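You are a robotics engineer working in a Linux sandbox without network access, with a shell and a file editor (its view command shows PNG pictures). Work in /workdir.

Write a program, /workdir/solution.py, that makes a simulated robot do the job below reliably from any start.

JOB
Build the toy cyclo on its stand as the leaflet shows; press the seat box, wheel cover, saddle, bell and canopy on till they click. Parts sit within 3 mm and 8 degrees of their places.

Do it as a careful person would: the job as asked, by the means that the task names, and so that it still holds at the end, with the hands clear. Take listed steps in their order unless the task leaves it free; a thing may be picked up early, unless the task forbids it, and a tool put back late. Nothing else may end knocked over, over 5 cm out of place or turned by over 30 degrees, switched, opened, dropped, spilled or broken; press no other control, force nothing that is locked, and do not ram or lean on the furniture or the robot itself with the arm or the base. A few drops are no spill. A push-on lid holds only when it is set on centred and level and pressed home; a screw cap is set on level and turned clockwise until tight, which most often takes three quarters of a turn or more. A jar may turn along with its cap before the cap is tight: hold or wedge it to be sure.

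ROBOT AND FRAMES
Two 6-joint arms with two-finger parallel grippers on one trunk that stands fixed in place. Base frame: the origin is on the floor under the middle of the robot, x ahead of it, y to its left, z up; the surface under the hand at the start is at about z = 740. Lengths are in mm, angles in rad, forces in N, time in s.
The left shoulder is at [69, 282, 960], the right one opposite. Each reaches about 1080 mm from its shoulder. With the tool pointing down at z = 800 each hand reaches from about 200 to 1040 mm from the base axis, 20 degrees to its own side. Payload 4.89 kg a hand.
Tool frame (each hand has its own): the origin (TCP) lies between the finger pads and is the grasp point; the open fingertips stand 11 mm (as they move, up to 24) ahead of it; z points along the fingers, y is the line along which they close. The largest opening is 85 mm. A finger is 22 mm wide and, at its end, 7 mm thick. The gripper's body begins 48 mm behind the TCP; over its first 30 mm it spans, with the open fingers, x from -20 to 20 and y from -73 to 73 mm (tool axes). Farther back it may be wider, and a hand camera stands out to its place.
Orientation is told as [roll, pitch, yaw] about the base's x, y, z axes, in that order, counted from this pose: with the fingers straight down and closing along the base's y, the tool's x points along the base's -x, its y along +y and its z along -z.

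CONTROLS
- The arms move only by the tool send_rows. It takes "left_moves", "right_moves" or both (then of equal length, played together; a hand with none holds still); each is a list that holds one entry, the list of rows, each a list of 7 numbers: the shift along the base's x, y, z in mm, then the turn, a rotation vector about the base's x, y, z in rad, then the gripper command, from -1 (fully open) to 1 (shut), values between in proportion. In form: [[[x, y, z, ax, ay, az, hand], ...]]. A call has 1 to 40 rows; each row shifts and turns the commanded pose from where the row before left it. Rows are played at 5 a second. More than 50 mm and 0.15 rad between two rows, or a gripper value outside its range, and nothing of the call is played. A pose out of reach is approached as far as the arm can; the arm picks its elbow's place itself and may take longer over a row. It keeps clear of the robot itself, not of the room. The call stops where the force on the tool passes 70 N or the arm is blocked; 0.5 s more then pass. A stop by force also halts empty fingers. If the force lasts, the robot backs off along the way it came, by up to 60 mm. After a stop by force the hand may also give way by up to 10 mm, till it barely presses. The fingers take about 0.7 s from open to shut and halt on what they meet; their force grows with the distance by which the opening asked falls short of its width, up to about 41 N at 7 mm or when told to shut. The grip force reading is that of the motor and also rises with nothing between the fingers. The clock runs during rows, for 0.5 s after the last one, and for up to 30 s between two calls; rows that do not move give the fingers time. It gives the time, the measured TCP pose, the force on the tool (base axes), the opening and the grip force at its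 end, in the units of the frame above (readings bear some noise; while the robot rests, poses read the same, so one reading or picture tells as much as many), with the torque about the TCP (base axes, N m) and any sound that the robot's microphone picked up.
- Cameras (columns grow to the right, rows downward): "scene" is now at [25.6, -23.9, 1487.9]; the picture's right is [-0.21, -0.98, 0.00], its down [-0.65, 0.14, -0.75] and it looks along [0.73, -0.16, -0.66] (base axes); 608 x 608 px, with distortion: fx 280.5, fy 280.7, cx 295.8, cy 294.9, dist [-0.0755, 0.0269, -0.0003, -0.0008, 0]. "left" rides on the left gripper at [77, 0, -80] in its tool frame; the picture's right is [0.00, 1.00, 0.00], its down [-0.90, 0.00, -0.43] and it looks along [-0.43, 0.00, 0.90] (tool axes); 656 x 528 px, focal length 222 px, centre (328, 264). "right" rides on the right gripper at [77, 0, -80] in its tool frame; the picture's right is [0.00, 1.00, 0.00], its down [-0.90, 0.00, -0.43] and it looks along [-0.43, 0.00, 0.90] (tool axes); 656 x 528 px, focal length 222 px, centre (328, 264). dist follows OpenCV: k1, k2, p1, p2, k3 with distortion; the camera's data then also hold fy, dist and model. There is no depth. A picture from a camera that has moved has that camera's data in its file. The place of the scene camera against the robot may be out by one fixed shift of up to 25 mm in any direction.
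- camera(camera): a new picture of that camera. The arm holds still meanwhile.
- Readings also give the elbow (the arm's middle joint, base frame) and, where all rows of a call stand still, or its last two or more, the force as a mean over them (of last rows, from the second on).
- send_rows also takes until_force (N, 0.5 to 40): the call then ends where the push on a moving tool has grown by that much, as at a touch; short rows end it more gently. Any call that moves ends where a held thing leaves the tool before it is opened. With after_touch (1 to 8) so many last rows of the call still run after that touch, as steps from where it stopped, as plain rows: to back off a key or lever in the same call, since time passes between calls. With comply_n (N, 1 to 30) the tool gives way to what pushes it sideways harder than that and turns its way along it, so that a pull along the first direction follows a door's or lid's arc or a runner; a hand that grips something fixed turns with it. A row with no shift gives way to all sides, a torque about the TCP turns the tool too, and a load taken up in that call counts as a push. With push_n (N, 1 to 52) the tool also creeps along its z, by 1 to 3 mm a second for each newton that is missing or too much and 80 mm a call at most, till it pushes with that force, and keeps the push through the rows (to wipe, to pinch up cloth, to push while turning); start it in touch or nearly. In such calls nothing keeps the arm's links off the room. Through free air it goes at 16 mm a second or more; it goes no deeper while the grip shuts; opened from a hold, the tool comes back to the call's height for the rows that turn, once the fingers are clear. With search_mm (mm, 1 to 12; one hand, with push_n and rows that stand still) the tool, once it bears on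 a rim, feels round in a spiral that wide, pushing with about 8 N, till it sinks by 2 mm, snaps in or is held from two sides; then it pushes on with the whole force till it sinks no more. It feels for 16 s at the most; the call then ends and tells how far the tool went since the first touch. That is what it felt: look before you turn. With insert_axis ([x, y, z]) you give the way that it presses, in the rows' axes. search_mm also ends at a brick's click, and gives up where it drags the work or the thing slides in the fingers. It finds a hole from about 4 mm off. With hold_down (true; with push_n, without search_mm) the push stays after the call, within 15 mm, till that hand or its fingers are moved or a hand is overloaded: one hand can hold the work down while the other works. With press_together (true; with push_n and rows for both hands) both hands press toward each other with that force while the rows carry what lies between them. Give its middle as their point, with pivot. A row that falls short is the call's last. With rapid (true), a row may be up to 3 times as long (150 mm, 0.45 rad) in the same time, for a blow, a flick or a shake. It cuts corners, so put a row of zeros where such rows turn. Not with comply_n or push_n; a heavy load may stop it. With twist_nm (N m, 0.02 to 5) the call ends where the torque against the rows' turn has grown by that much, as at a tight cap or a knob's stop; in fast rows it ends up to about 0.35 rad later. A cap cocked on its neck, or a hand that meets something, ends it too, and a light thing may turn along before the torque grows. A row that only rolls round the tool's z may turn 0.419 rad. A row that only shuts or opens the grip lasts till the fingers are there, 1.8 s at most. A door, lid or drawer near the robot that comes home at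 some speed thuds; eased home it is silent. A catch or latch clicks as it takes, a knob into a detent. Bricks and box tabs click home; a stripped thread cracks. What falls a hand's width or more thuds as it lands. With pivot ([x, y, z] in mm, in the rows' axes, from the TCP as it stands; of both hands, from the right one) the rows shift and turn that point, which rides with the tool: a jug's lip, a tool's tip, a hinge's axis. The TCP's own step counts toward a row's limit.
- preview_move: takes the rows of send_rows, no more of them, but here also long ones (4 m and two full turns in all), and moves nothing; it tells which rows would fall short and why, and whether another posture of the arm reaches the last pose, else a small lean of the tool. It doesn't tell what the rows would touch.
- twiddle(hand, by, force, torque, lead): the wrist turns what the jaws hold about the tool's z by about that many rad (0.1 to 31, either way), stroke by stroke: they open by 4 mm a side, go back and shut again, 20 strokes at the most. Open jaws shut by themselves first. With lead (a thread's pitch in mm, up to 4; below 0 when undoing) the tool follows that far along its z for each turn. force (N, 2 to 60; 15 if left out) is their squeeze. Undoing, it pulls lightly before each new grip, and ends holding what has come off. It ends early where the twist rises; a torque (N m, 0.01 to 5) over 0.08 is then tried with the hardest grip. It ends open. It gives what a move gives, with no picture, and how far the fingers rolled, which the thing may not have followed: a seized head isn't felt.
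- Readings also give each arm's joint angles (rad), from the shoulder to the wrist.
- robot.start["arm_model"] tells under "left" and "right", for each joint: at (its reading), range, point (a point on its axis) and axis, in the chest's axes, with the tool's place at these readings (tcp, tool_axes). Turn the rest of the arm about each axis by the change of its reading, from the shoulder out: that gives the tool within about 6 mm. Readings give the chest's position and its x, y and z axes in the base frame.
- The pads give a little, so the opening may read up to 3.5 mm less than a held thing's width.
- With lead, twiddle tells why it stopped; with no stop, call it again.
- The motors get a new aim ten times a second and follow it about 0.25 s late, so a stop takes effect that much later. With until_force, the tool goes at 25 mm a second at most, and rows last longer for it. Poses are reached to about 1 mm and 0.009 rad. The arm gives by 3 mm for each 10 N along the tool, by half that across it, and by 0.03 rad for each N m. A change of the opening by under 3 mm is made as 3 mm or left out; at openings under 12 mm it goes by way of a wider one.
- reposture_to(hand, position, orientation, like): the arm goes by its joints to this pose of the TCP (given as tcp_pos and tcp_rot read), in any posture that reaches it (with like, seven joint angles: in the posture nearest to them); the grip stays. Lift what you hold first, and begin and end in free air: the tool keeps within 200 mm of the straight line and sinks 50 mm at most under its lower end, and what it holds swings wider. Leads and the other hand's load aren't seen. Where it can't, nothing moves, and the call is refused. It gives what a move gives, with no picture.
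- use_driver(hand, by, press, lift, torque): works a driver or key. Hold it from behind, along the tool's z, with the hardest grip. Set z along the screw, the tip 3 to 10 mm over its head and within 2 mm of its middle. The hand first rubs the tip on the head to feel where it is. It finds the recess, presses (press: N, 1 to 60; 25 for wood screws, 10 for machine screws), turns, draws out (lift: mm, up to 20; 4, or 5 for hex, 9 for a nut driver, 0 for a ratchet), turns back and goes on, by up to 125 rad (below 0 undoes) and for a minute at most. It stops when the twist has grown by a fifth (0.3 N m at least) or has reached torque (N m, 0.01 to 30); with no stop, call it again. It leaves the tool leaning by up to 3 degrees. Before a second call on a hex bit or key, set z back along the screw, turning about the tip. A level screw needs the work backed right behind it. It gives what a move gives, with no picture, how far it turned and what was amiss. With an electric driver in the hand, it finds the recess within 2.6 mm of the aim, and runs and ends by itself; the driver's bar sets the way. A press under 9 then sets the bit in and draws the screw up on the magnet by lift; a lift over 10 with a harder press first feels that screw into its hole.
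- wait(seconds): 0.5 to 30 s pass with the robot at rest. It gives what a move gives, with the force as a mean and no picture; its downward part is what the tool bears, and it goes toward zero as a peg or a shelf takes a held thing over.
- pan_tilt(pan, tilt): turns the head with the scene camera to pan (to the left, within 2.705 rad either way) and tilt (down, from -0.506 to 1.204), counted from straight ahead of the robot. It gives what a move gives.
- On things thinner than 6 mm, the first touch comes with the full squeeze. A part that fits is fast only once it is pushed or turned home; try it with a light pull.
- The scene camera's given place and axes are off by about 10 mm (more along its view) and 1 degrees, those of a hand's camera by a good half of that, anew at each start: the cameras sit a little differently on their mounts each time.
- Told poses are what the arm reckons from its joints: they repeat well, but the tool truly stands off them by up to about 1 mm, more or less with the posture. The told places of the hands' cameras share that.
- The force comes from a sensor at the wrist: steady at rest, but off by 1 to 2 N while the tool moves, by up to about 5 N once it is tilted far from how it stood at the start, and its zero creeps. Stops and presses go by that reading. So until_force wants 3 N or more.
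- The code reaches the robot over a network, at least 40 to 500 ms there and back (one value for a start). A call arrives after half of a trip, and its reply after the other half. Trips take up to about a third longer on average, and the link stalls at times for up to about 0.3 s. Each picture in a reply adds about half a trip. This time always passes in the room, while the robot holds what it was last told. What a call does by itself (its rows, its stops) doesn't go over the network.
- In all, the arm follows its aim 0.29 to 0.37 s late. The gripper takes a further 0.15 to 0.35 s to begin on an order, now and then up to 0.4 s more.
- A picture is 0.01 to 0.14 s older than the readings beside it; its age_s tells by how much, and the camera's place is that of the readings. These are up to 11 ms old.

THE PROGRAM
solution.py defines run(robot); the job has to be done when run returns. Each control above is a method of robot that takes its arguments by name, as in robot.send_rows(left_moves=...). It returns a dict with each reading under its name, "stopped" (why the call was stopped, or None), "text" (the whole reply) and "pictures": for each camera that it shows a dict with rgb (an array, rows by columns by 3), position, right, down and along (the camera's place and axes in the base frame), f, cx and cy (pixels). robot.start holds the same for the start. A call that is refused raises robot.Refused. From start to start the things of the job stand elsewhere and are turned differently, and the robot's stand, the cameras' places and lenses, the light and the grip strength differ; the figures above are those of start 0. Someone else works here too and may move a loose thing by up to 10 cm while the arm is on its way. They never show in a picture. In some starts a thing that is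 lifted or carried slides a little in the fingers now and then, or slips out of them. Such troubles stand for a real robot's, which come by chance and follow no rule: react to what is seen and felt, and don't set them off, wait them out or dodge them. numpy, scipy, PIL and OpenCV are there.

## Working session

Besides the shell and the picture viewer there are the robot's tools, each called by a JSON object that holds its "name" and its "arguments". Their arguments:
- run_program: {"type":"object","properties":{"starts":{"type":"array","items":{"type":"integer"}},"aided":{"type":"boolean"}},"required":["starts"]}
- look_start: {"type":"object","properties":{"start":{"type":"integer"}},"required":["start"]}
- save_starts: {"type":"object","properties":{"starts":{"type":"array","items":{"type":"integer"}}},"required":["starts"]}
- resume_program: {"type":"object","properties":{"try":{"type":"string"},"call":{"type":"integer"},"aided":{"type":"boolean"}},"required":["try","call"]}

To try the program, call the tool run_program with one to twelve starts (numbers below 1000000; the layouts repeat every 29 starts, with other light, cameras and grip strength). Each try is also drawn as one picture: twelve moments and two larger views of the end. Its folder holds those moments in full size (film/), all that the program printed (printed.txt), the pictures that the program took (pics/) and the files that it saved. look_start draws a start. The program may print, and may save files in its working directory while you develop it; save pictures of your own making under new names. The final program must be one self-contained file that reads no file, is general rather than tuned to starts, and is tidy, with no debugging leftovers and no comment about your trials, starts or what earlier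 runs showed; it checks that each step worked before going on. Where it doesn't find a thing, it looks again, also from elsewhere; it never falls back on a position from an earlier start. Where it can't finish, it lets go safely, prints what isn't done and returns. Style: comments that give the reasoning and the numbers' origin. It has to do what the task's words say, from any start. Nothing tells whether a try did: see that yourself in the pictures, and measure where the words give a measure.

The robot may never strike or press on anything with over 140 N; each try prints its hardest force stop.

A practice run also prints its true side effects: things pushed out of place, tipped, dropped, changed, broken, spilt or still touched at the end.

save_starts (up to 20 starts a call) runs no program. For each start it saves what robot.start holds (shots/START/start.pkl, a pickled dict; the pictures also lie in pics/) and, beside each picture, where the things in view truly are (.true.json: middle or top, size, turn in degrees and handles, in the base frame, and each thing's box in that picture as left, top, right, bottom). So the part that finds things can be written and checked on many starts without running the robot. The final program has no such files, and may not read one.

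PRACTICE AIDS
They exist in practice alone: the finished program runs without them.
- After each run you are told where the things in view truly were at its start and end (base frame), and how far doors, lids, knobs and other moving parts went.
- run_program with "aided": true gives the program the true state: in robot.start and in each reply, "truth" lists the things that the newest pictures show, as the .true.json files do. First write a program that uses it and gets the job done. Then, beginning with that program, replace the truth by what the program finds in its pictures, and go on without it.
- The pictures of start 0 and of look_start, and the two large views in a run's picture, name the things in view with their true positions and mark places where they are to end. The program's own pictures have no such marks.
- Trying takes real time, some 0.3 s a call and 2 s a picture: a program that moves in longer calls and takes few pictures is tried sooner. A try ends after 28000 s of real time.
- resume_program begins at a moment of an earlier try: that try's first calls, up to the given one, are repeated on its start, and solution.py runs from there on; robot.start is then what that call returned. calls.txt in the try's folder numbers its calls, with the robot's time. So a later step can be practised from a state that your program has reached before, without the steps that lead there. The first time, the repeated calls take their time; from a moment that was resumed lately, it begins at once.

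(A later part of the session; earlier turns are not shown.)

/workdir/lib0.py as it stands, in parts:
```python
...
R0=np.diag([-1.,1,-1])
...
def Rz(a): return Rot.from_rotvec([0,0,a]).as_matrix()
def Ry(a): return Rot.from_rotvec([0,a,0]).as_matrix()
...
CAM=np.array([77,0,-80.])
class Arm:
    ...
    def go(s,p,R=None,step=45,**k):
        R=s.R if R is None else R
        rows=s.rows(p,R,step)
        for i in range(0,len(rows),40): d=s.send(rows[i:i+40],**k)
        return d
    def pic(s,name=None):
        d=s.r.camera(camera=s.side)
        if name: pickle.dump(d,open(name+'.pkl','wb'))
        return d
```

View /workdir/runs/004_start2/film.png

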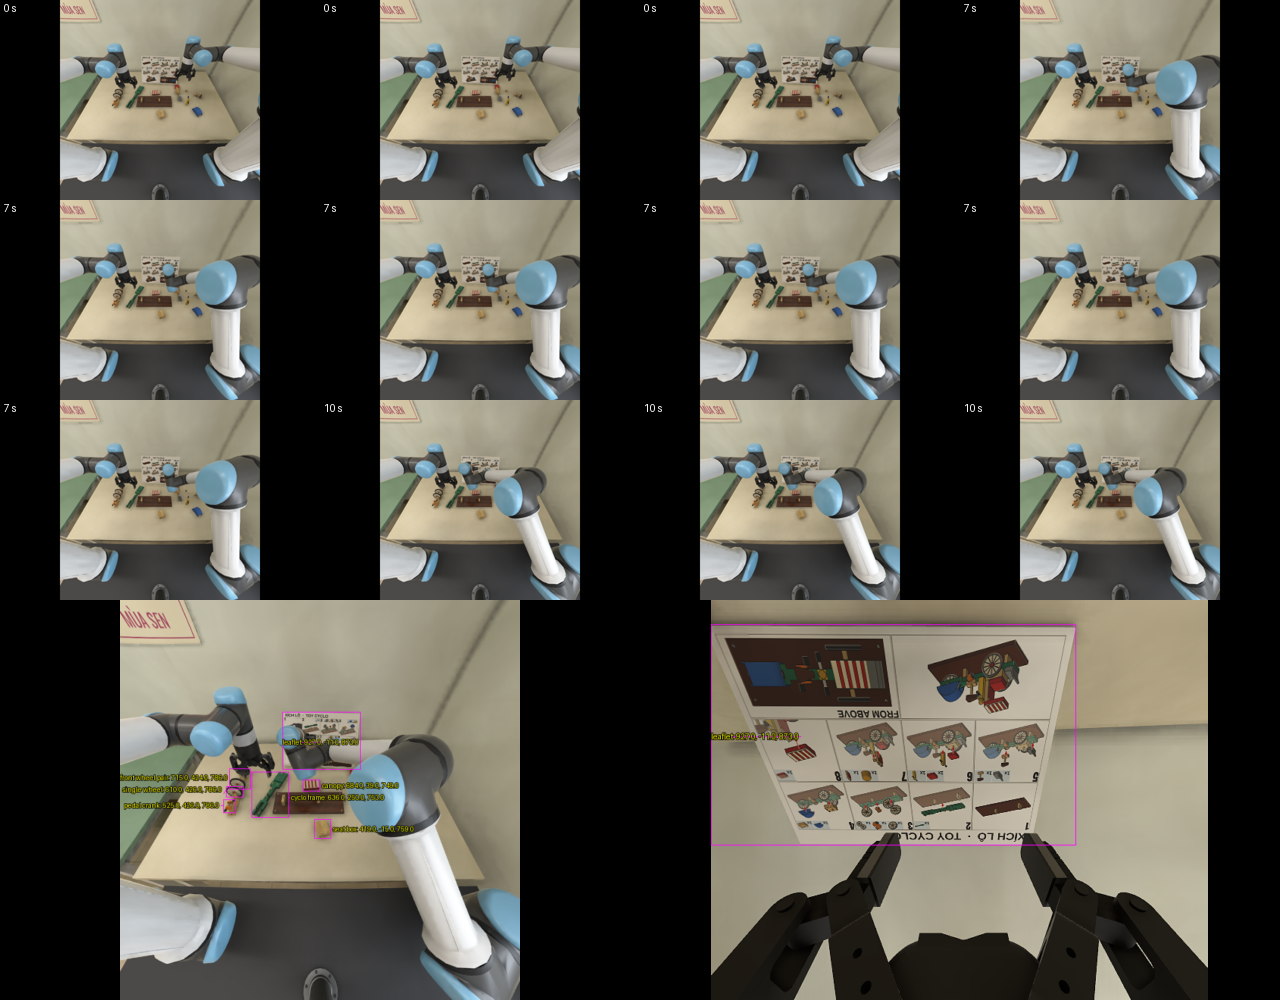

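```bash
cd /workdir; cat > lp.py <<'E'
import pickle,numpy as np,cv2
P=[pickle.load(open(f'runs/004_start2/a{i}.pkl','rb'))['pictures']['right'] for i in range(3)]
def ray(c,uv):
    d=c['along']+c['right']*(uv[0]-c['cx'])/c['f']+c['down']*(uv[1]-c['cy'])/c['f']; return d/np.linalg.norm(d)
s=cv2.SIFT_create()
k=[s.detectAndCompute(cv2.cvtColor(p['rgb'],cv2.COLOR_RGB2GRAY),None) for p in P]
m=cv2.BFMatcher().knnMatch(k[1][1],k[2][1],k=2)
X=[]
for a,b in m:
    if a.distance<0.6*b.distance:
        u=k[1][0][a.queryIdx].pt; v=k[2][0][a.trainIdx].pt
        if abs(u[0]-v[0])<20: continue
        r1=ray(P[1],u); r2=ray(P[2],v)
        t=np.linalg.lstsq(np.c_[r1,-r2],P[2]['position']-P[1]['position'],rcond=None)[0]
        x1=P[1]['position']+t[0]*r1; x2=P[2]['position']+t[1]*r2
        if np.linalg.norm(x1-x2)<3: X.append((x1+x2)/2)
X=np.array(X); c=X.mean(0); n=np.linalg.svd(X-c)[2][2]; print(len(X),c,n,np.std((X-c)@n), X.min(0),X.max(0))
E
python3 lp.py; python3 -c "
import cv2
im=cv2.imread('runs/004_start2/pics/003_right.png'); im=cv2.rotate(im,cv2.ROTATE_180)[190:]; cv2.imwrite('v/a.png',cv2.resize(im,None,fx=2.4,fy=2.4,interpolation=cv2.INTER_CUBIC))"
```

```text
218 [899.36083337   8.86869595 867.67328777] [0.1781609  0.27838039 0.94380244] 69.23469586903339 [-271.91752769 -199.82631876  591.76317657] [1312.45181362  348.77895905 1256.47344411]
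```

View /workdir/v/a.png

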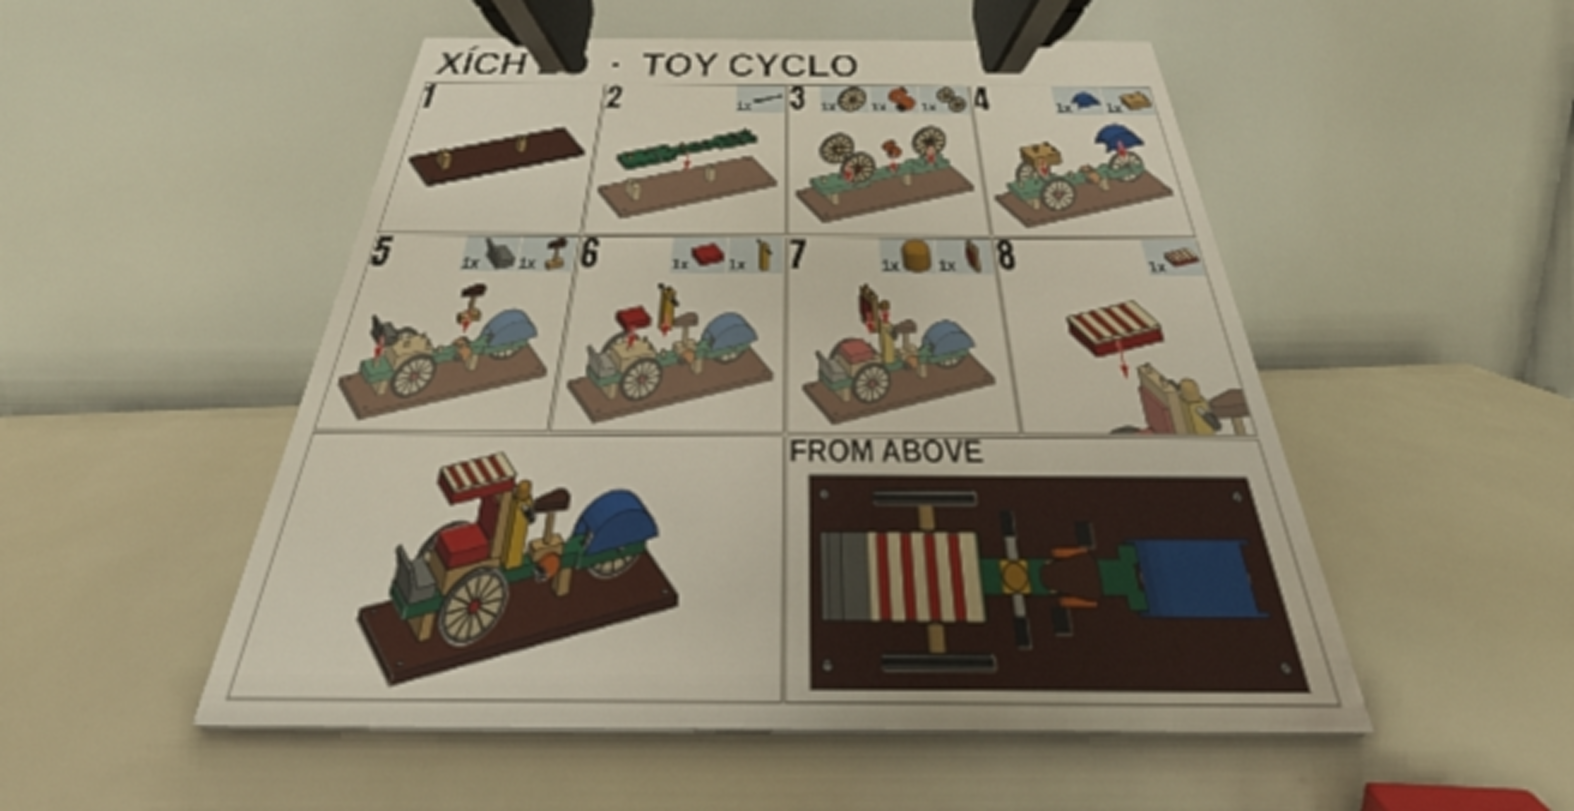

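```bash
cd /workdir; cat >> lp.py <<'E'
X=X[np.linalg.norm(X-np.median(X,0),axis=1)<300]
for it in range(6):
    c=X.mean(0); n=np.linalg.svd(X-c)[2][2]; r=(X-c)@n; X=X[abs(r)<max(2*r.std(),1)]
print(len(X),c,n,r.std())
p=P[0]
for uv in [(423,38),(1150,43),(195,723),(1372,732)]:
    u=655-(uv[0]/2.4); v=527-(uv[1]/2.4+190)
    r=ray(p,(u,v)); t=((c-p['position'])@n)/(r@n); print(p['position']+t*r)
E
python3 lp.py
```

```text
218 [899.36083337   8.86869595 867.67328777] [0.1781609  0.27838039 0.94380244] 69.23469586903339 [-271.91752769 -199.82631876  591.76317657] [1312.45181362  348.77895905 1256.47344411]
156 [900.93039237   5.93687759 861.64293335] [ 0.85816578 -0.08318322 -0.50658863] 0.41245554806029316
[1001.97904047  193.55544189 1002.01279524]
[ 960.34716897 -223.91117363 1000.03716511]
[850.5507148  206.98063947 743.28737186]
[ 810.84443024 -209.22029943  744.36587612]
```

```bash
cd /workdir; cat > p2.py <<'E'
def run(robot):
    L=Arm(robot,'left'); A=Arm(robot,'right')
    L.go([500,550,1050])
    TL=np.array([1002,193.5,1002]);TR=np.array([960.3,-223.9,1000]);BL=np.array([850.5,207,743.3])
    u=TR-TL; v=BL-TL; n=np.array([0.858,-0.083,-0.5066])
    yaw=np.radians(-5.5)
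    R=Rz(yaw)@Ry(-np.radians(59.6+8))@R0
    A.go([650,-150,1100],R)
    k=0
    for b in (0.24,0.52,0.72):
        cols=(0.86,0.62,0.38,0.14) if k%8==0 else (0.14,0.38,0.62,0.86)
        for a in cols:
            camp=TL+a*u+b*v-n*(96 if b<0.7 else 105)
            A.go(camp-R@CAM,R,step=30)
            A.pic(f'b{k}'); k+=1
    A.go([650,-150,1100],R)
E
cat lib0.py p2.py > solution.py
```

```text
(no output)
```

{"name": "run_program", "arguments": {"starts": [2]}}

```text
start 2: the program ran to its end; ended at 36 s after 27 calls; force stops 0; side effects: none; picture: runs/005_start2/film.png
truly, at the start (base frame, mm): cyclo frame middle [636.0, 250.0, 753.0], turned 160.0 degrees; front wheel pair middle [715.0, 424.0, 786.0], turned -90.0 degrees; pedal crank middle [525.0, 426.0, 786.0], turned -90.0 degrees; single wheel middle [610.0, 426.0, 786.0], turned -90.0 degrees; footrest middle [598.0, -207.0, 760.0], turned -82.0 degrees; handlebar middle [536.0, -268.0, 784.0], turned -103.0 degrees; seat pad middle [767.0, -204.0, 748.0], turned 173.0 degrees; backrest middle [679.0, -193.0, 784.0], turned 127.0 degrees; seat box middle [419.0, -15.0, 759.0], turned -161.0 degrees; wheel cover middle [446.0, -347.0, 761.0], turned -156.0 degrees; saddle middle [638.0, -408.0, 753.0], turned -30.0 degrees; bell middle [711.0, -298.0, 748.0], turned 36.0 degrees; canopy middle [684.0, 39.0, 749.0], turned -84.0 degrees; leaflet middle [927.0, -11.0, 873.0], turned -95.0 degrees
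truly, at the end (base frame, mm): cyclo frame middle [636.0, 250.0, 753.0], turned 160.0 degrees; front wheel pair middle [715.0, 424.0, 786.0], turned -90.0 degrees; pedal crank middle [525.0, 426.0, 786.0], turned -90.0 degrees; single wheel middle [610.0, 426.0, 786.0], turned -90.0 degrees; footrest middle [598.0, -207.0, 760.0], turned -82.0 degrees; handlebar middle [536.0, -268.0, 784.0], turned -103.0 degrees; seat pad middle [767.0, -204.0, 748.0], turned 173.0 degrees; backrest middle [679.0, -193.0, 784.0], turned 127.0 degrees; seat box middle [419.0, -15.0, 759.0], turned -161.0 degrees; wheel cover middle [446.0, -347.0, 761.0], turned -156.0 degrees; saddle middle [638.0, -408.0, 753.0], turned -30.0 degrees; canopy middle [684.0, 39.0, 749.0], turned -84.0 degrees; leaflet middle [927.0, -11.0, 873.0], turned -95.0 degrees
```

```bash
cd /workdir; cat > lv.py <<'E'
import pickle,numpy as np,cv2
TL=np.array([1002,193.5,1002]);TR=np.array([960.3,-223.9,1000]);BL=np.array([850.5,207,743.3])
u=TR-TL; v=BL-TL
def rect(k,a0,a1,b0,b1,S=7):
    c=pickle.load(open(f'runs/005_start2/b{k}.pkl','rb'))['pictures']['right']
    A,B=np.meshgrid(np.linspace(a0,a1,int((a1-a0)*420*S)),np.linspace(b0,b1,int((b1-b0)*300*S)))
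    X=TL+A[...,None]*u+B[...,None]*v-c['position']
    z=X@c['along']; mx=c['cx']+c['f']*(X@c['right'])/z; my=c['cy']+c['f']*(X@c['down'])/z
    im=cv2.remap(c['rgb'][:,:,::-1],mx.astype('f4'),my.astype('f4'),cv2.INTER_CUBIC)
    return np.clip(im.astype('f4')*1.5,0,255).astype('u1')
cs=[0.14,0.38,0.62,0.86]
r1=[rect(3-i,cs[i]-0.125,cs[i]+0.125,0.08,0.38) for i in range(4)]
r2=[rect(4+i,cs[i]-0.125,cs[i]+0.125,0.36,0.66) for i in range(4)]
def hs(l): w=min(i.shape[1] for i in l); return np.hstack([i[:,:w] for i in l])
def vs(l): w=min(i.shape[1] for i in l); return np.vstack([i[:,:w] for i in l])
cv2.imwrite('v/l1.png',vs([hs(r1[:2]),hs(r1[2:])]))
cv2.imwrite('v/l2.png',vs([hs(r2[:2]),hs(r2[2:])]))
cv2.imwrite('v/l3.png',vs([rect(10,0.02,0.5,0.64,0.98,6),rect(9,0.5,0.98,0.64,0.98,6)]))
E
python3 lv.py
```

```text
(no output)
```

View /workdir/v/l1.png

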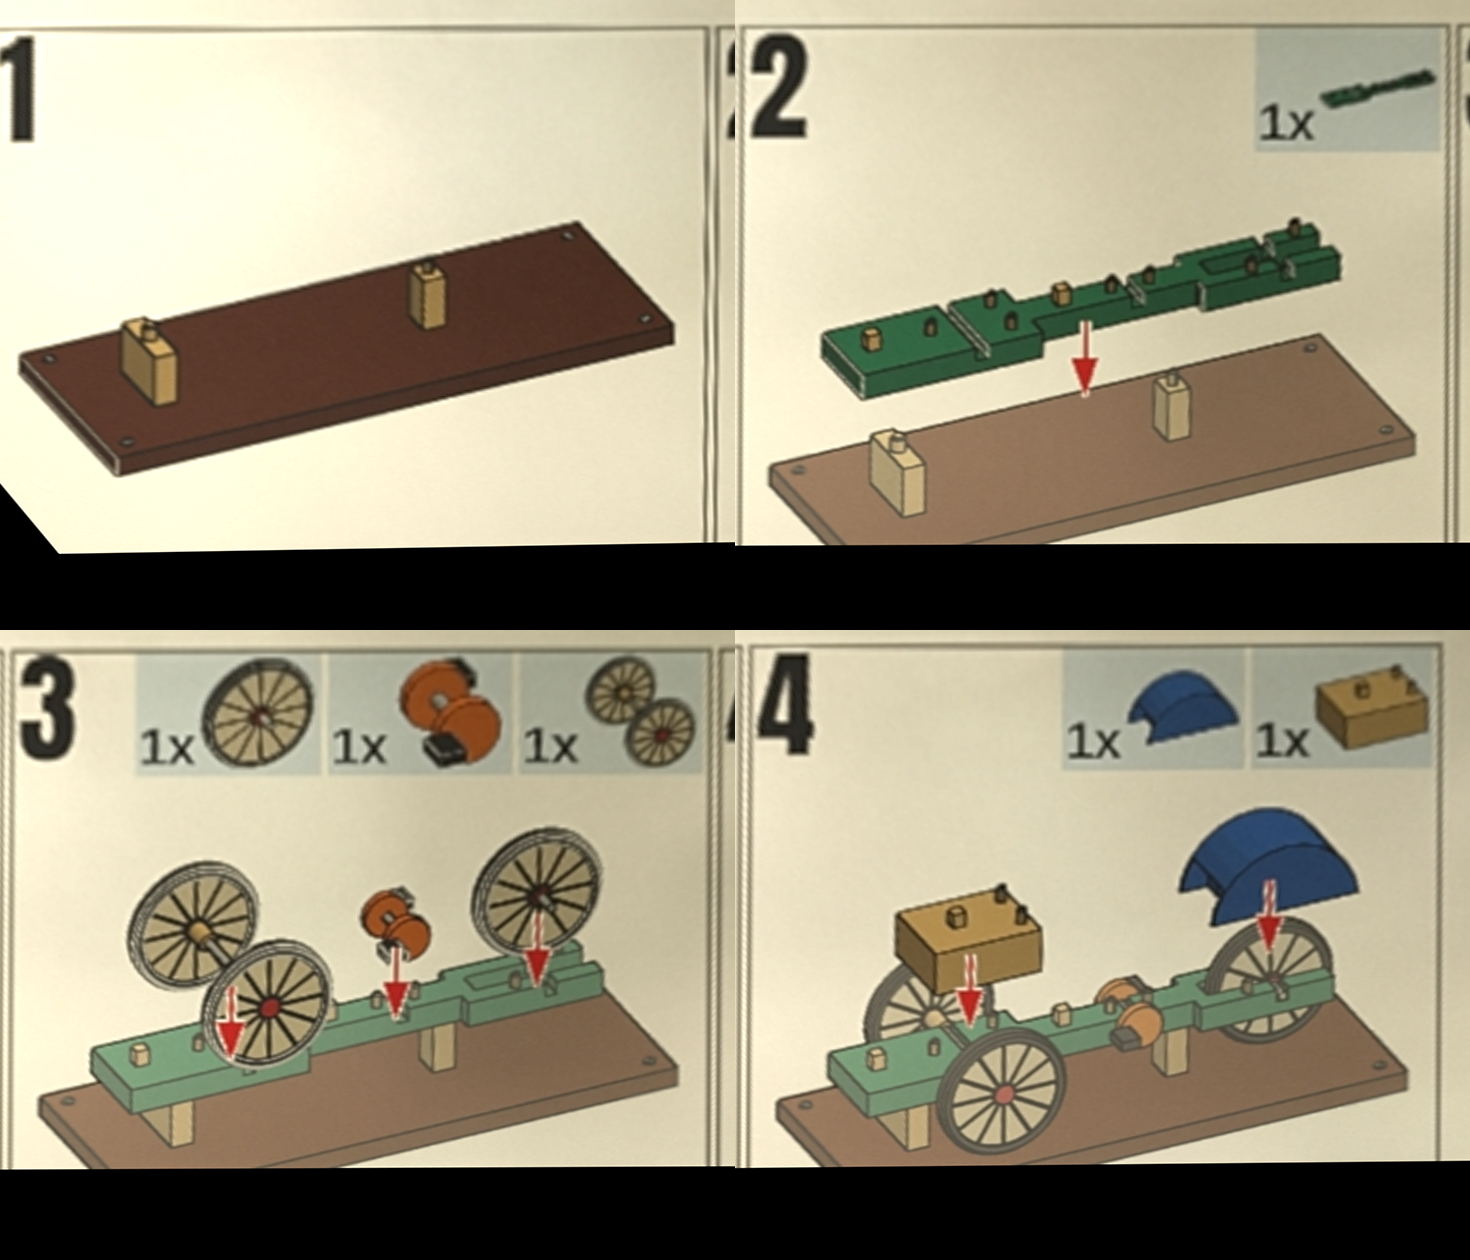

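View /workdir/v/l2.png

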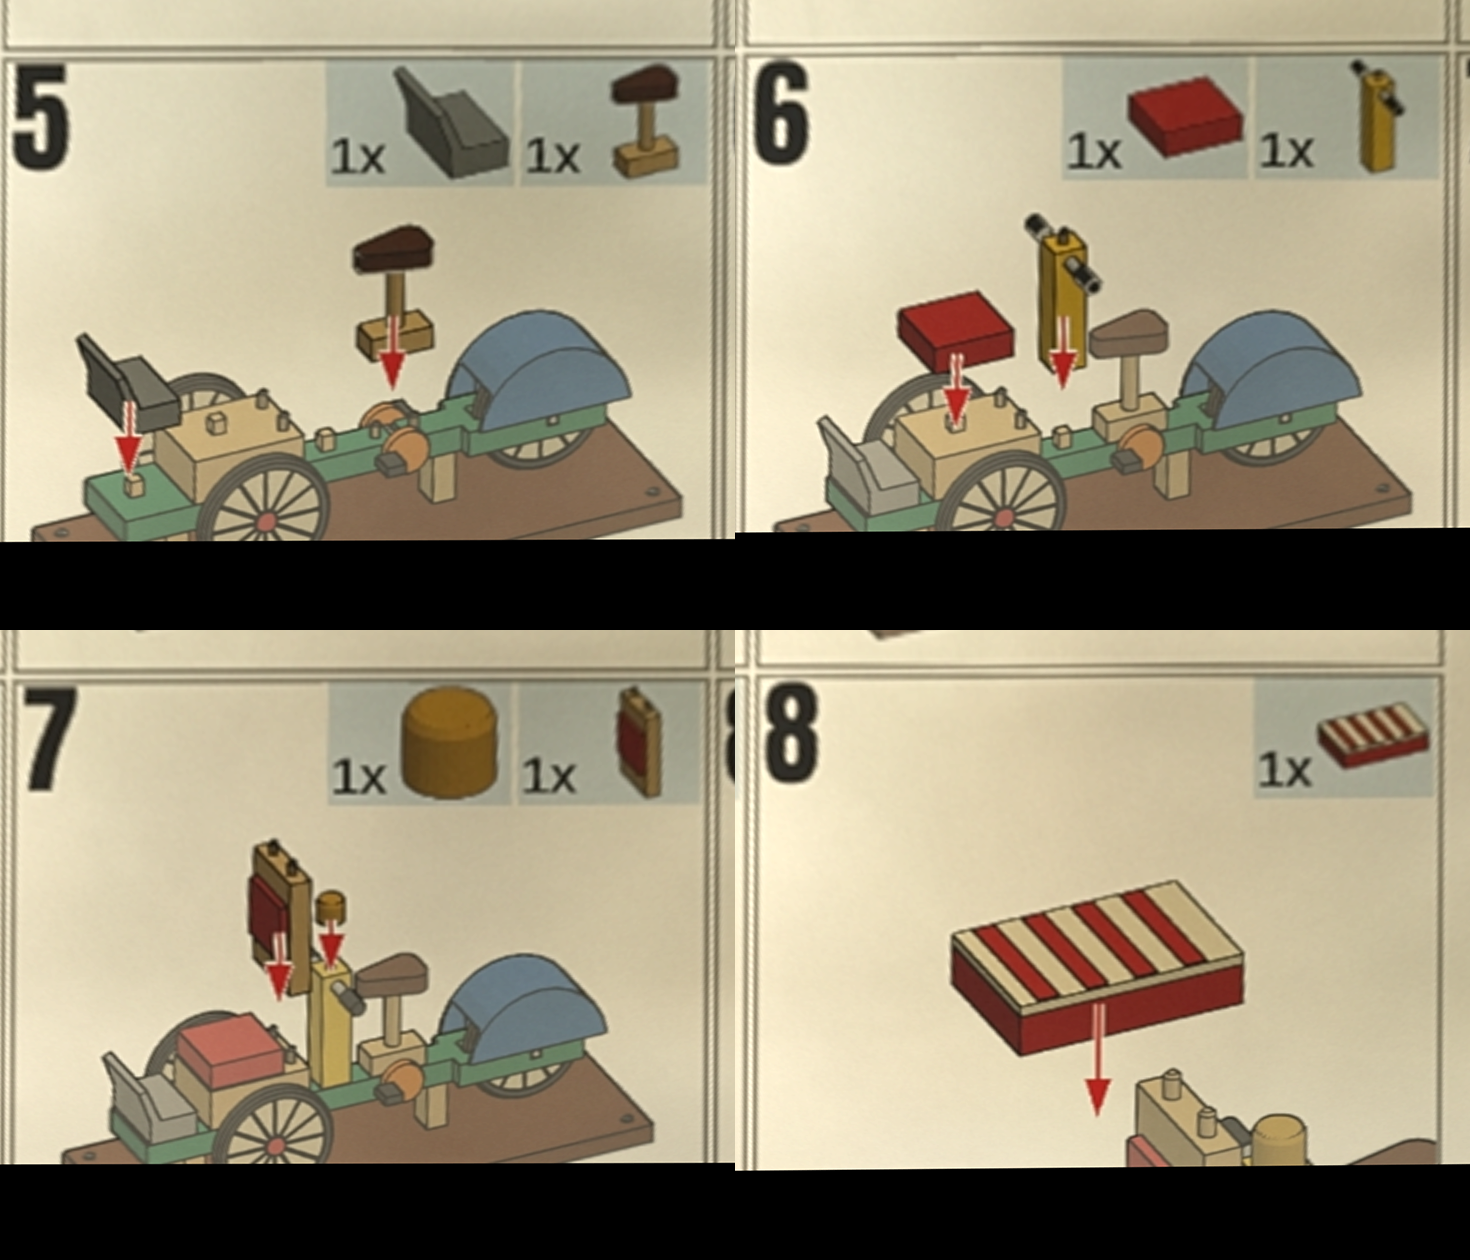

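View /workdir/v/l3.png

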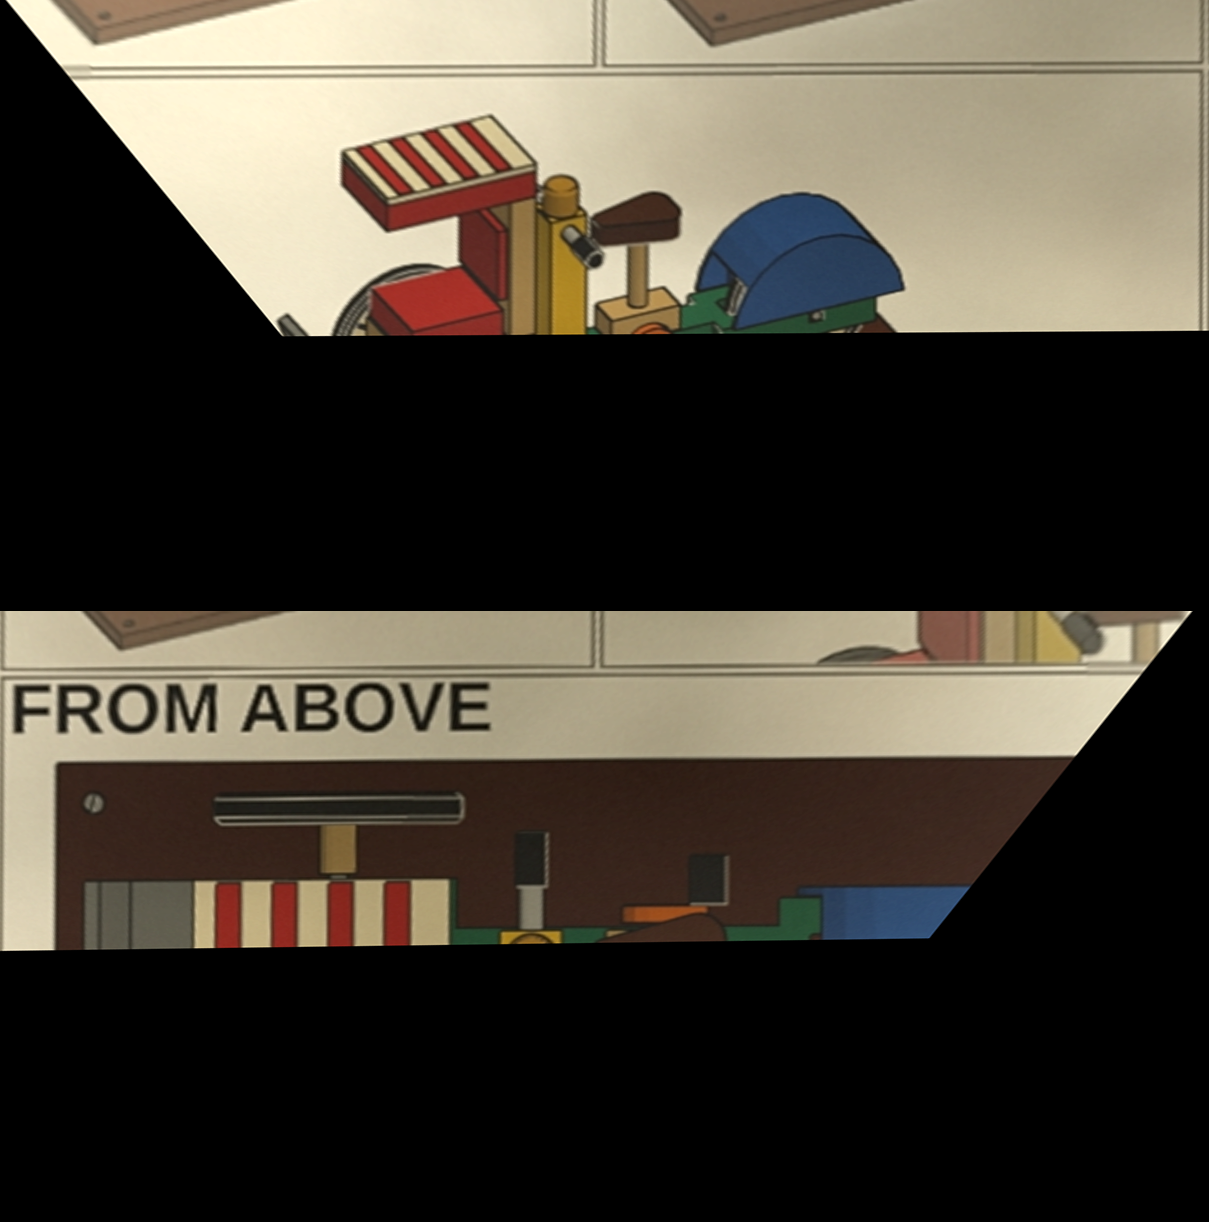

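```bash
cd /workdir; cat > lib1.py <<'E'
class Kin:
    def __init__(s,start,side):
        m=start['arm_model'][side]; idx=[0,1,3,4,5,6]
        C=np.array(start['chest axes']).T; c=np.array(start['chest position'])
        s.idx=idx; s.q0=np.array(m['at'])[idx]; s.lim=np.array(m['range'])[idx]
        s.pt=np.array(m['point'])[idx]@C.T+c; s.ax=np.array(m['axis'])[idx]@C.T; s.ax/=np.linalg.norm(s.ax,axis=1)[:,None]
        s.p0=C@m['tcp']+c; s.R0=Rot.from_matrix(C@np.array(m['tool_axes']).T).as_matrix()
    def fk(s,q):
        R=np.eye(3); t=np.zeros(3); P=[];A=[]
        for i in range(6):
            P.append(R@s.pt[i]+t); A.append(R@s.ax[i])
            Ri=cv2.Rodrigues(s.ax[i]*(q[i]-s.q0[i]))[0]
            t=t+R@(s.pt[i]-Ri@s.pt[i]); R=R@Ri
        return R@s.p0+t,R@s.R0,np.array(P),np.array(A)
    def ik(s,p,R,q):
        q=np.array(q,float)
        for it in range(30):
            pp,RR,P,A=s.fk(q)
            e=np.r_[p-pp,200*cv2.Rodrigues(R@RR.T)[0].ravel()]
            if np.linalg.norm(e)<0.05: return q
            J=np.r_[np.cross(A,pp-P).T,200*A.T]
            dq=np.linalg.solve(J.T@J+4*np.eye(6),J.T@e)
            q+=dq*min(1,0.3/abs(dq).max())
        return None
    def path(s,q,p0,R0_,p1,R1):
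        rv=Rot.from_matrix(R1@R0_.T).as_rotvec()
        n=int(max(1,np.linalg.norm(p1-p0)/60,np.linalg.norm(rv)/0.25))+1
        for k in range(1,n+1):
            q=s.ik(p0+(p1-p0)*k/n,Rot.from_rotvec(rv*k/n).as_matrix()@R0_,q)
            if q is None or (q<s.lim[:,0]+0.03).any() or (q>s.lim[:,1]-0.03).any() or not 0.35<q[4]<2.8 or q[2]<0.15: return None
        return q
E
cat > p3.py <<'E'
def run(robot):
    L=Arm(robot,'left'); A=Arm(robot,'right')
    K={s:Kin(robot.start,s) for s in ('left','right')}
    T={t['name']:t for t in robot.start['truth']}
    L.go([500,550,1050])
    def views(arm,name,c,D=140,tilts=((0,0),(0,40),(90,40),(-90,40),(170,35),(-170,35))):
        k=K[arm.side]; c=np.array(c,float); back=False
        for i,(az,ti) in enumerate(tilts):
            if abs(az)>150 and back: continue
            R=Rz(np.radians(az))@Ry(-np.radians(ti))@R0
            p=c-R[:,2]*D-R@CAM
            p[2]=max(p[2],868)
            q=np.array(arm.d[arm.side+'_joint angles'])[k.idx]
            mid=np.array([c[0],c[1],930.])
            if mid[0]>800: mid[0]=800
            q1=k.path(q,arm.p,arm.R,mid,R0)
            q2=None if q1 is None else k.path(q1,mid,R0,p,R)
            if q2 is None or k.fk(q2)[2][3:,0].max()>850: print('skip',name,az,ti); continue
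            if abs(az)>150: back=True
            arm.go(mid,R0); arm.go(p,R); arm.pic(f"{name.replace(' ','_')}_{i}")
            arm.go(mid,R0)
    for n in ['footrest','handlebar','backrest','seat pad','bell','saddle','wheel cover','seat box','canopy']:
        views(A,n,T[n]['centre'])
    views(A,'standr',[585,-70,770]); views(A,'standf',[585,110,770])
    A.go([500,-500,1050],R0)
    c=np.array(T['cyclo frame']['centre']); y=np.radians(T['cyclo frame']['yaw']); u=np.array([np.cos(y),np.sin(y),0])
    for j,t in enumerate((-100,0,100)): views(L,f'frame{j}',c+t*u)
    for n in ['front wheel pair','single wheel','pedal crank']: views(L,n,T[n]['centre'],D=150)
E
cat lib0.py lib1.py p3.py > solution.py
```

```text
(no output)
```

{"name": "run_program", "arguments": {"starts": [2], "aided": true}}

```text
start 2: the program ran to its end; ended at 711 s after 342 calls; force stops 0; side effects: none; picture: runs/006_start2/film.png
truly, at the start (base frame, mm): cyclo frame middle [636.0, 250.0, 753.0], turned 160.0 degrees; front wheel pair middle [715.0, 424.0, 786.0], turned -90.0 degrees; pedal crank middle [525.0, 426.0, 786.0], turned -90.0 degrees; single wheel middle [610.0, 426.0, 786.0], turned -90.0 degrees; footrest middle [598.0, -207.0, 760.0], turned -82.0 degrees; handlebar middle [536.0, -268.0, 784.0], turned -103.0 degrees; seat pad middle [767.0, -204.0, 748.0], turned 173.0 degrees; backrest middle [679.0, -193.0, 784.0], turned 127.0 degrees; seat box middle [419.0, -15.0, 759.0], turned -161.0 degrees; wheel cover middle [446.0, -347.0, 761.0], turned -156.0 degrees; saddle middle [638.0, -408.0, 753.0], turned -30.0 degrees; bell middle [711.0, -298.0, 748.0], turned 36.0 degrees; canopy middle [684.0, 39.0, 749.0], turned -84.0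 degrees; leaflet middle [927.0, -11.0, 873.0], turned -95.0 degrees
truly, at the end (base frame, mm): cyclo frame middle [636.0, 250.0, 753.0], turned 160.0 degrees; front wheel pair middle [715.0, 424.0, 786.0], turned -90.0 degrees; pedal crank middle [525.0, 426.0, 786.0], turned -90.0 degrees; single wheel middle [610.0, 426.0, 786.0], turned -90.0 degrees; footrest middle [598.0, -207.0, 760.0], turned -82.0 degrees; handlebar middle [536.0, -268.0, 784.0], turned -103.0 degrees; seat pad middle [767.0, -204.0, 748.0], turned 173.0 degrees; backrest middle [679.0, -193.0, 784.0], turned 127.0 degrees; seat box middle [419.0, -15.0, 759.0], turned -161.0 degrees; wheel cover middle [446.0, -347.0, 761.0], turned -156.0 degrees; saddle middle [638.0, -408.0, 753.0], turned -30.0 degrees; bell middle [711.0, -298.0, 748.0], turned 36.0 degrees; canopy middle [684.0, 39.0, 749.0], turned -84.0 degrees
skip bell 170 35
skip saddle 170 35
skip wheel cover 170 35
skip frame0 170 35
skip frame1 170 35
skip frame2 170 35
```

```bash
cd /workdir; cat > sv.py <<'E'
import pickle,sys,glob,numpy as np,cv2
def load(f):
    d=pickle.load(open(f,'rb')); return list(d['pictures'].values())[0]
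def sheet(names,out,w=240,h=220,S=1.6,run='runs/006_start2',cols=4):
    ims=[]
    for n in names:
        for f in sorted(glob.glob(f'{run}/{n}_?.pkl')):
            im=load(f)['rgb'][158-h//2:158+h//2,328-w//2:328+w//2,::-1]
            im=cv2.rotate(im,cv2.ROTATE_180)
            im=cv2.resize(im,None,fx=S,fy=S,interpolation=cv2.INTER_CUBIC)
            im=(255*(im/255.)**0.7).astype('u1')
            ims.append(im)
    while len(ims)%cols: ims.append(np.zeros_like(ims[0]))
    cv2.imwrite(out,np.vstack([np.hstack(ims[i:i+cols]) for i in range(0,len(ims),cols)]))
if __name__=='__main__':
    sheet(['footrest','handlebar','backrest','saddle'],'v/s1.png',w=170,h=190,S=1.75,cols=5)
    sheet(['seat_pad','seat_box','wheel_cover','canopy','bell'],'v/s2.png',w=180,h=160,S=1.65,cols=5)
    sheet(['front_wheel_pair','single_wheel','pedal_crank'],'v/s3.png',w=200,h=220,S=1.55,cols=5)
    sheet(['frame0','frame1','frame2','standr','standf'],'v/s4.png',w=200,h=180,S=1.55,cols=5)
E
python3 sv.py
```

```text
(no output)
```

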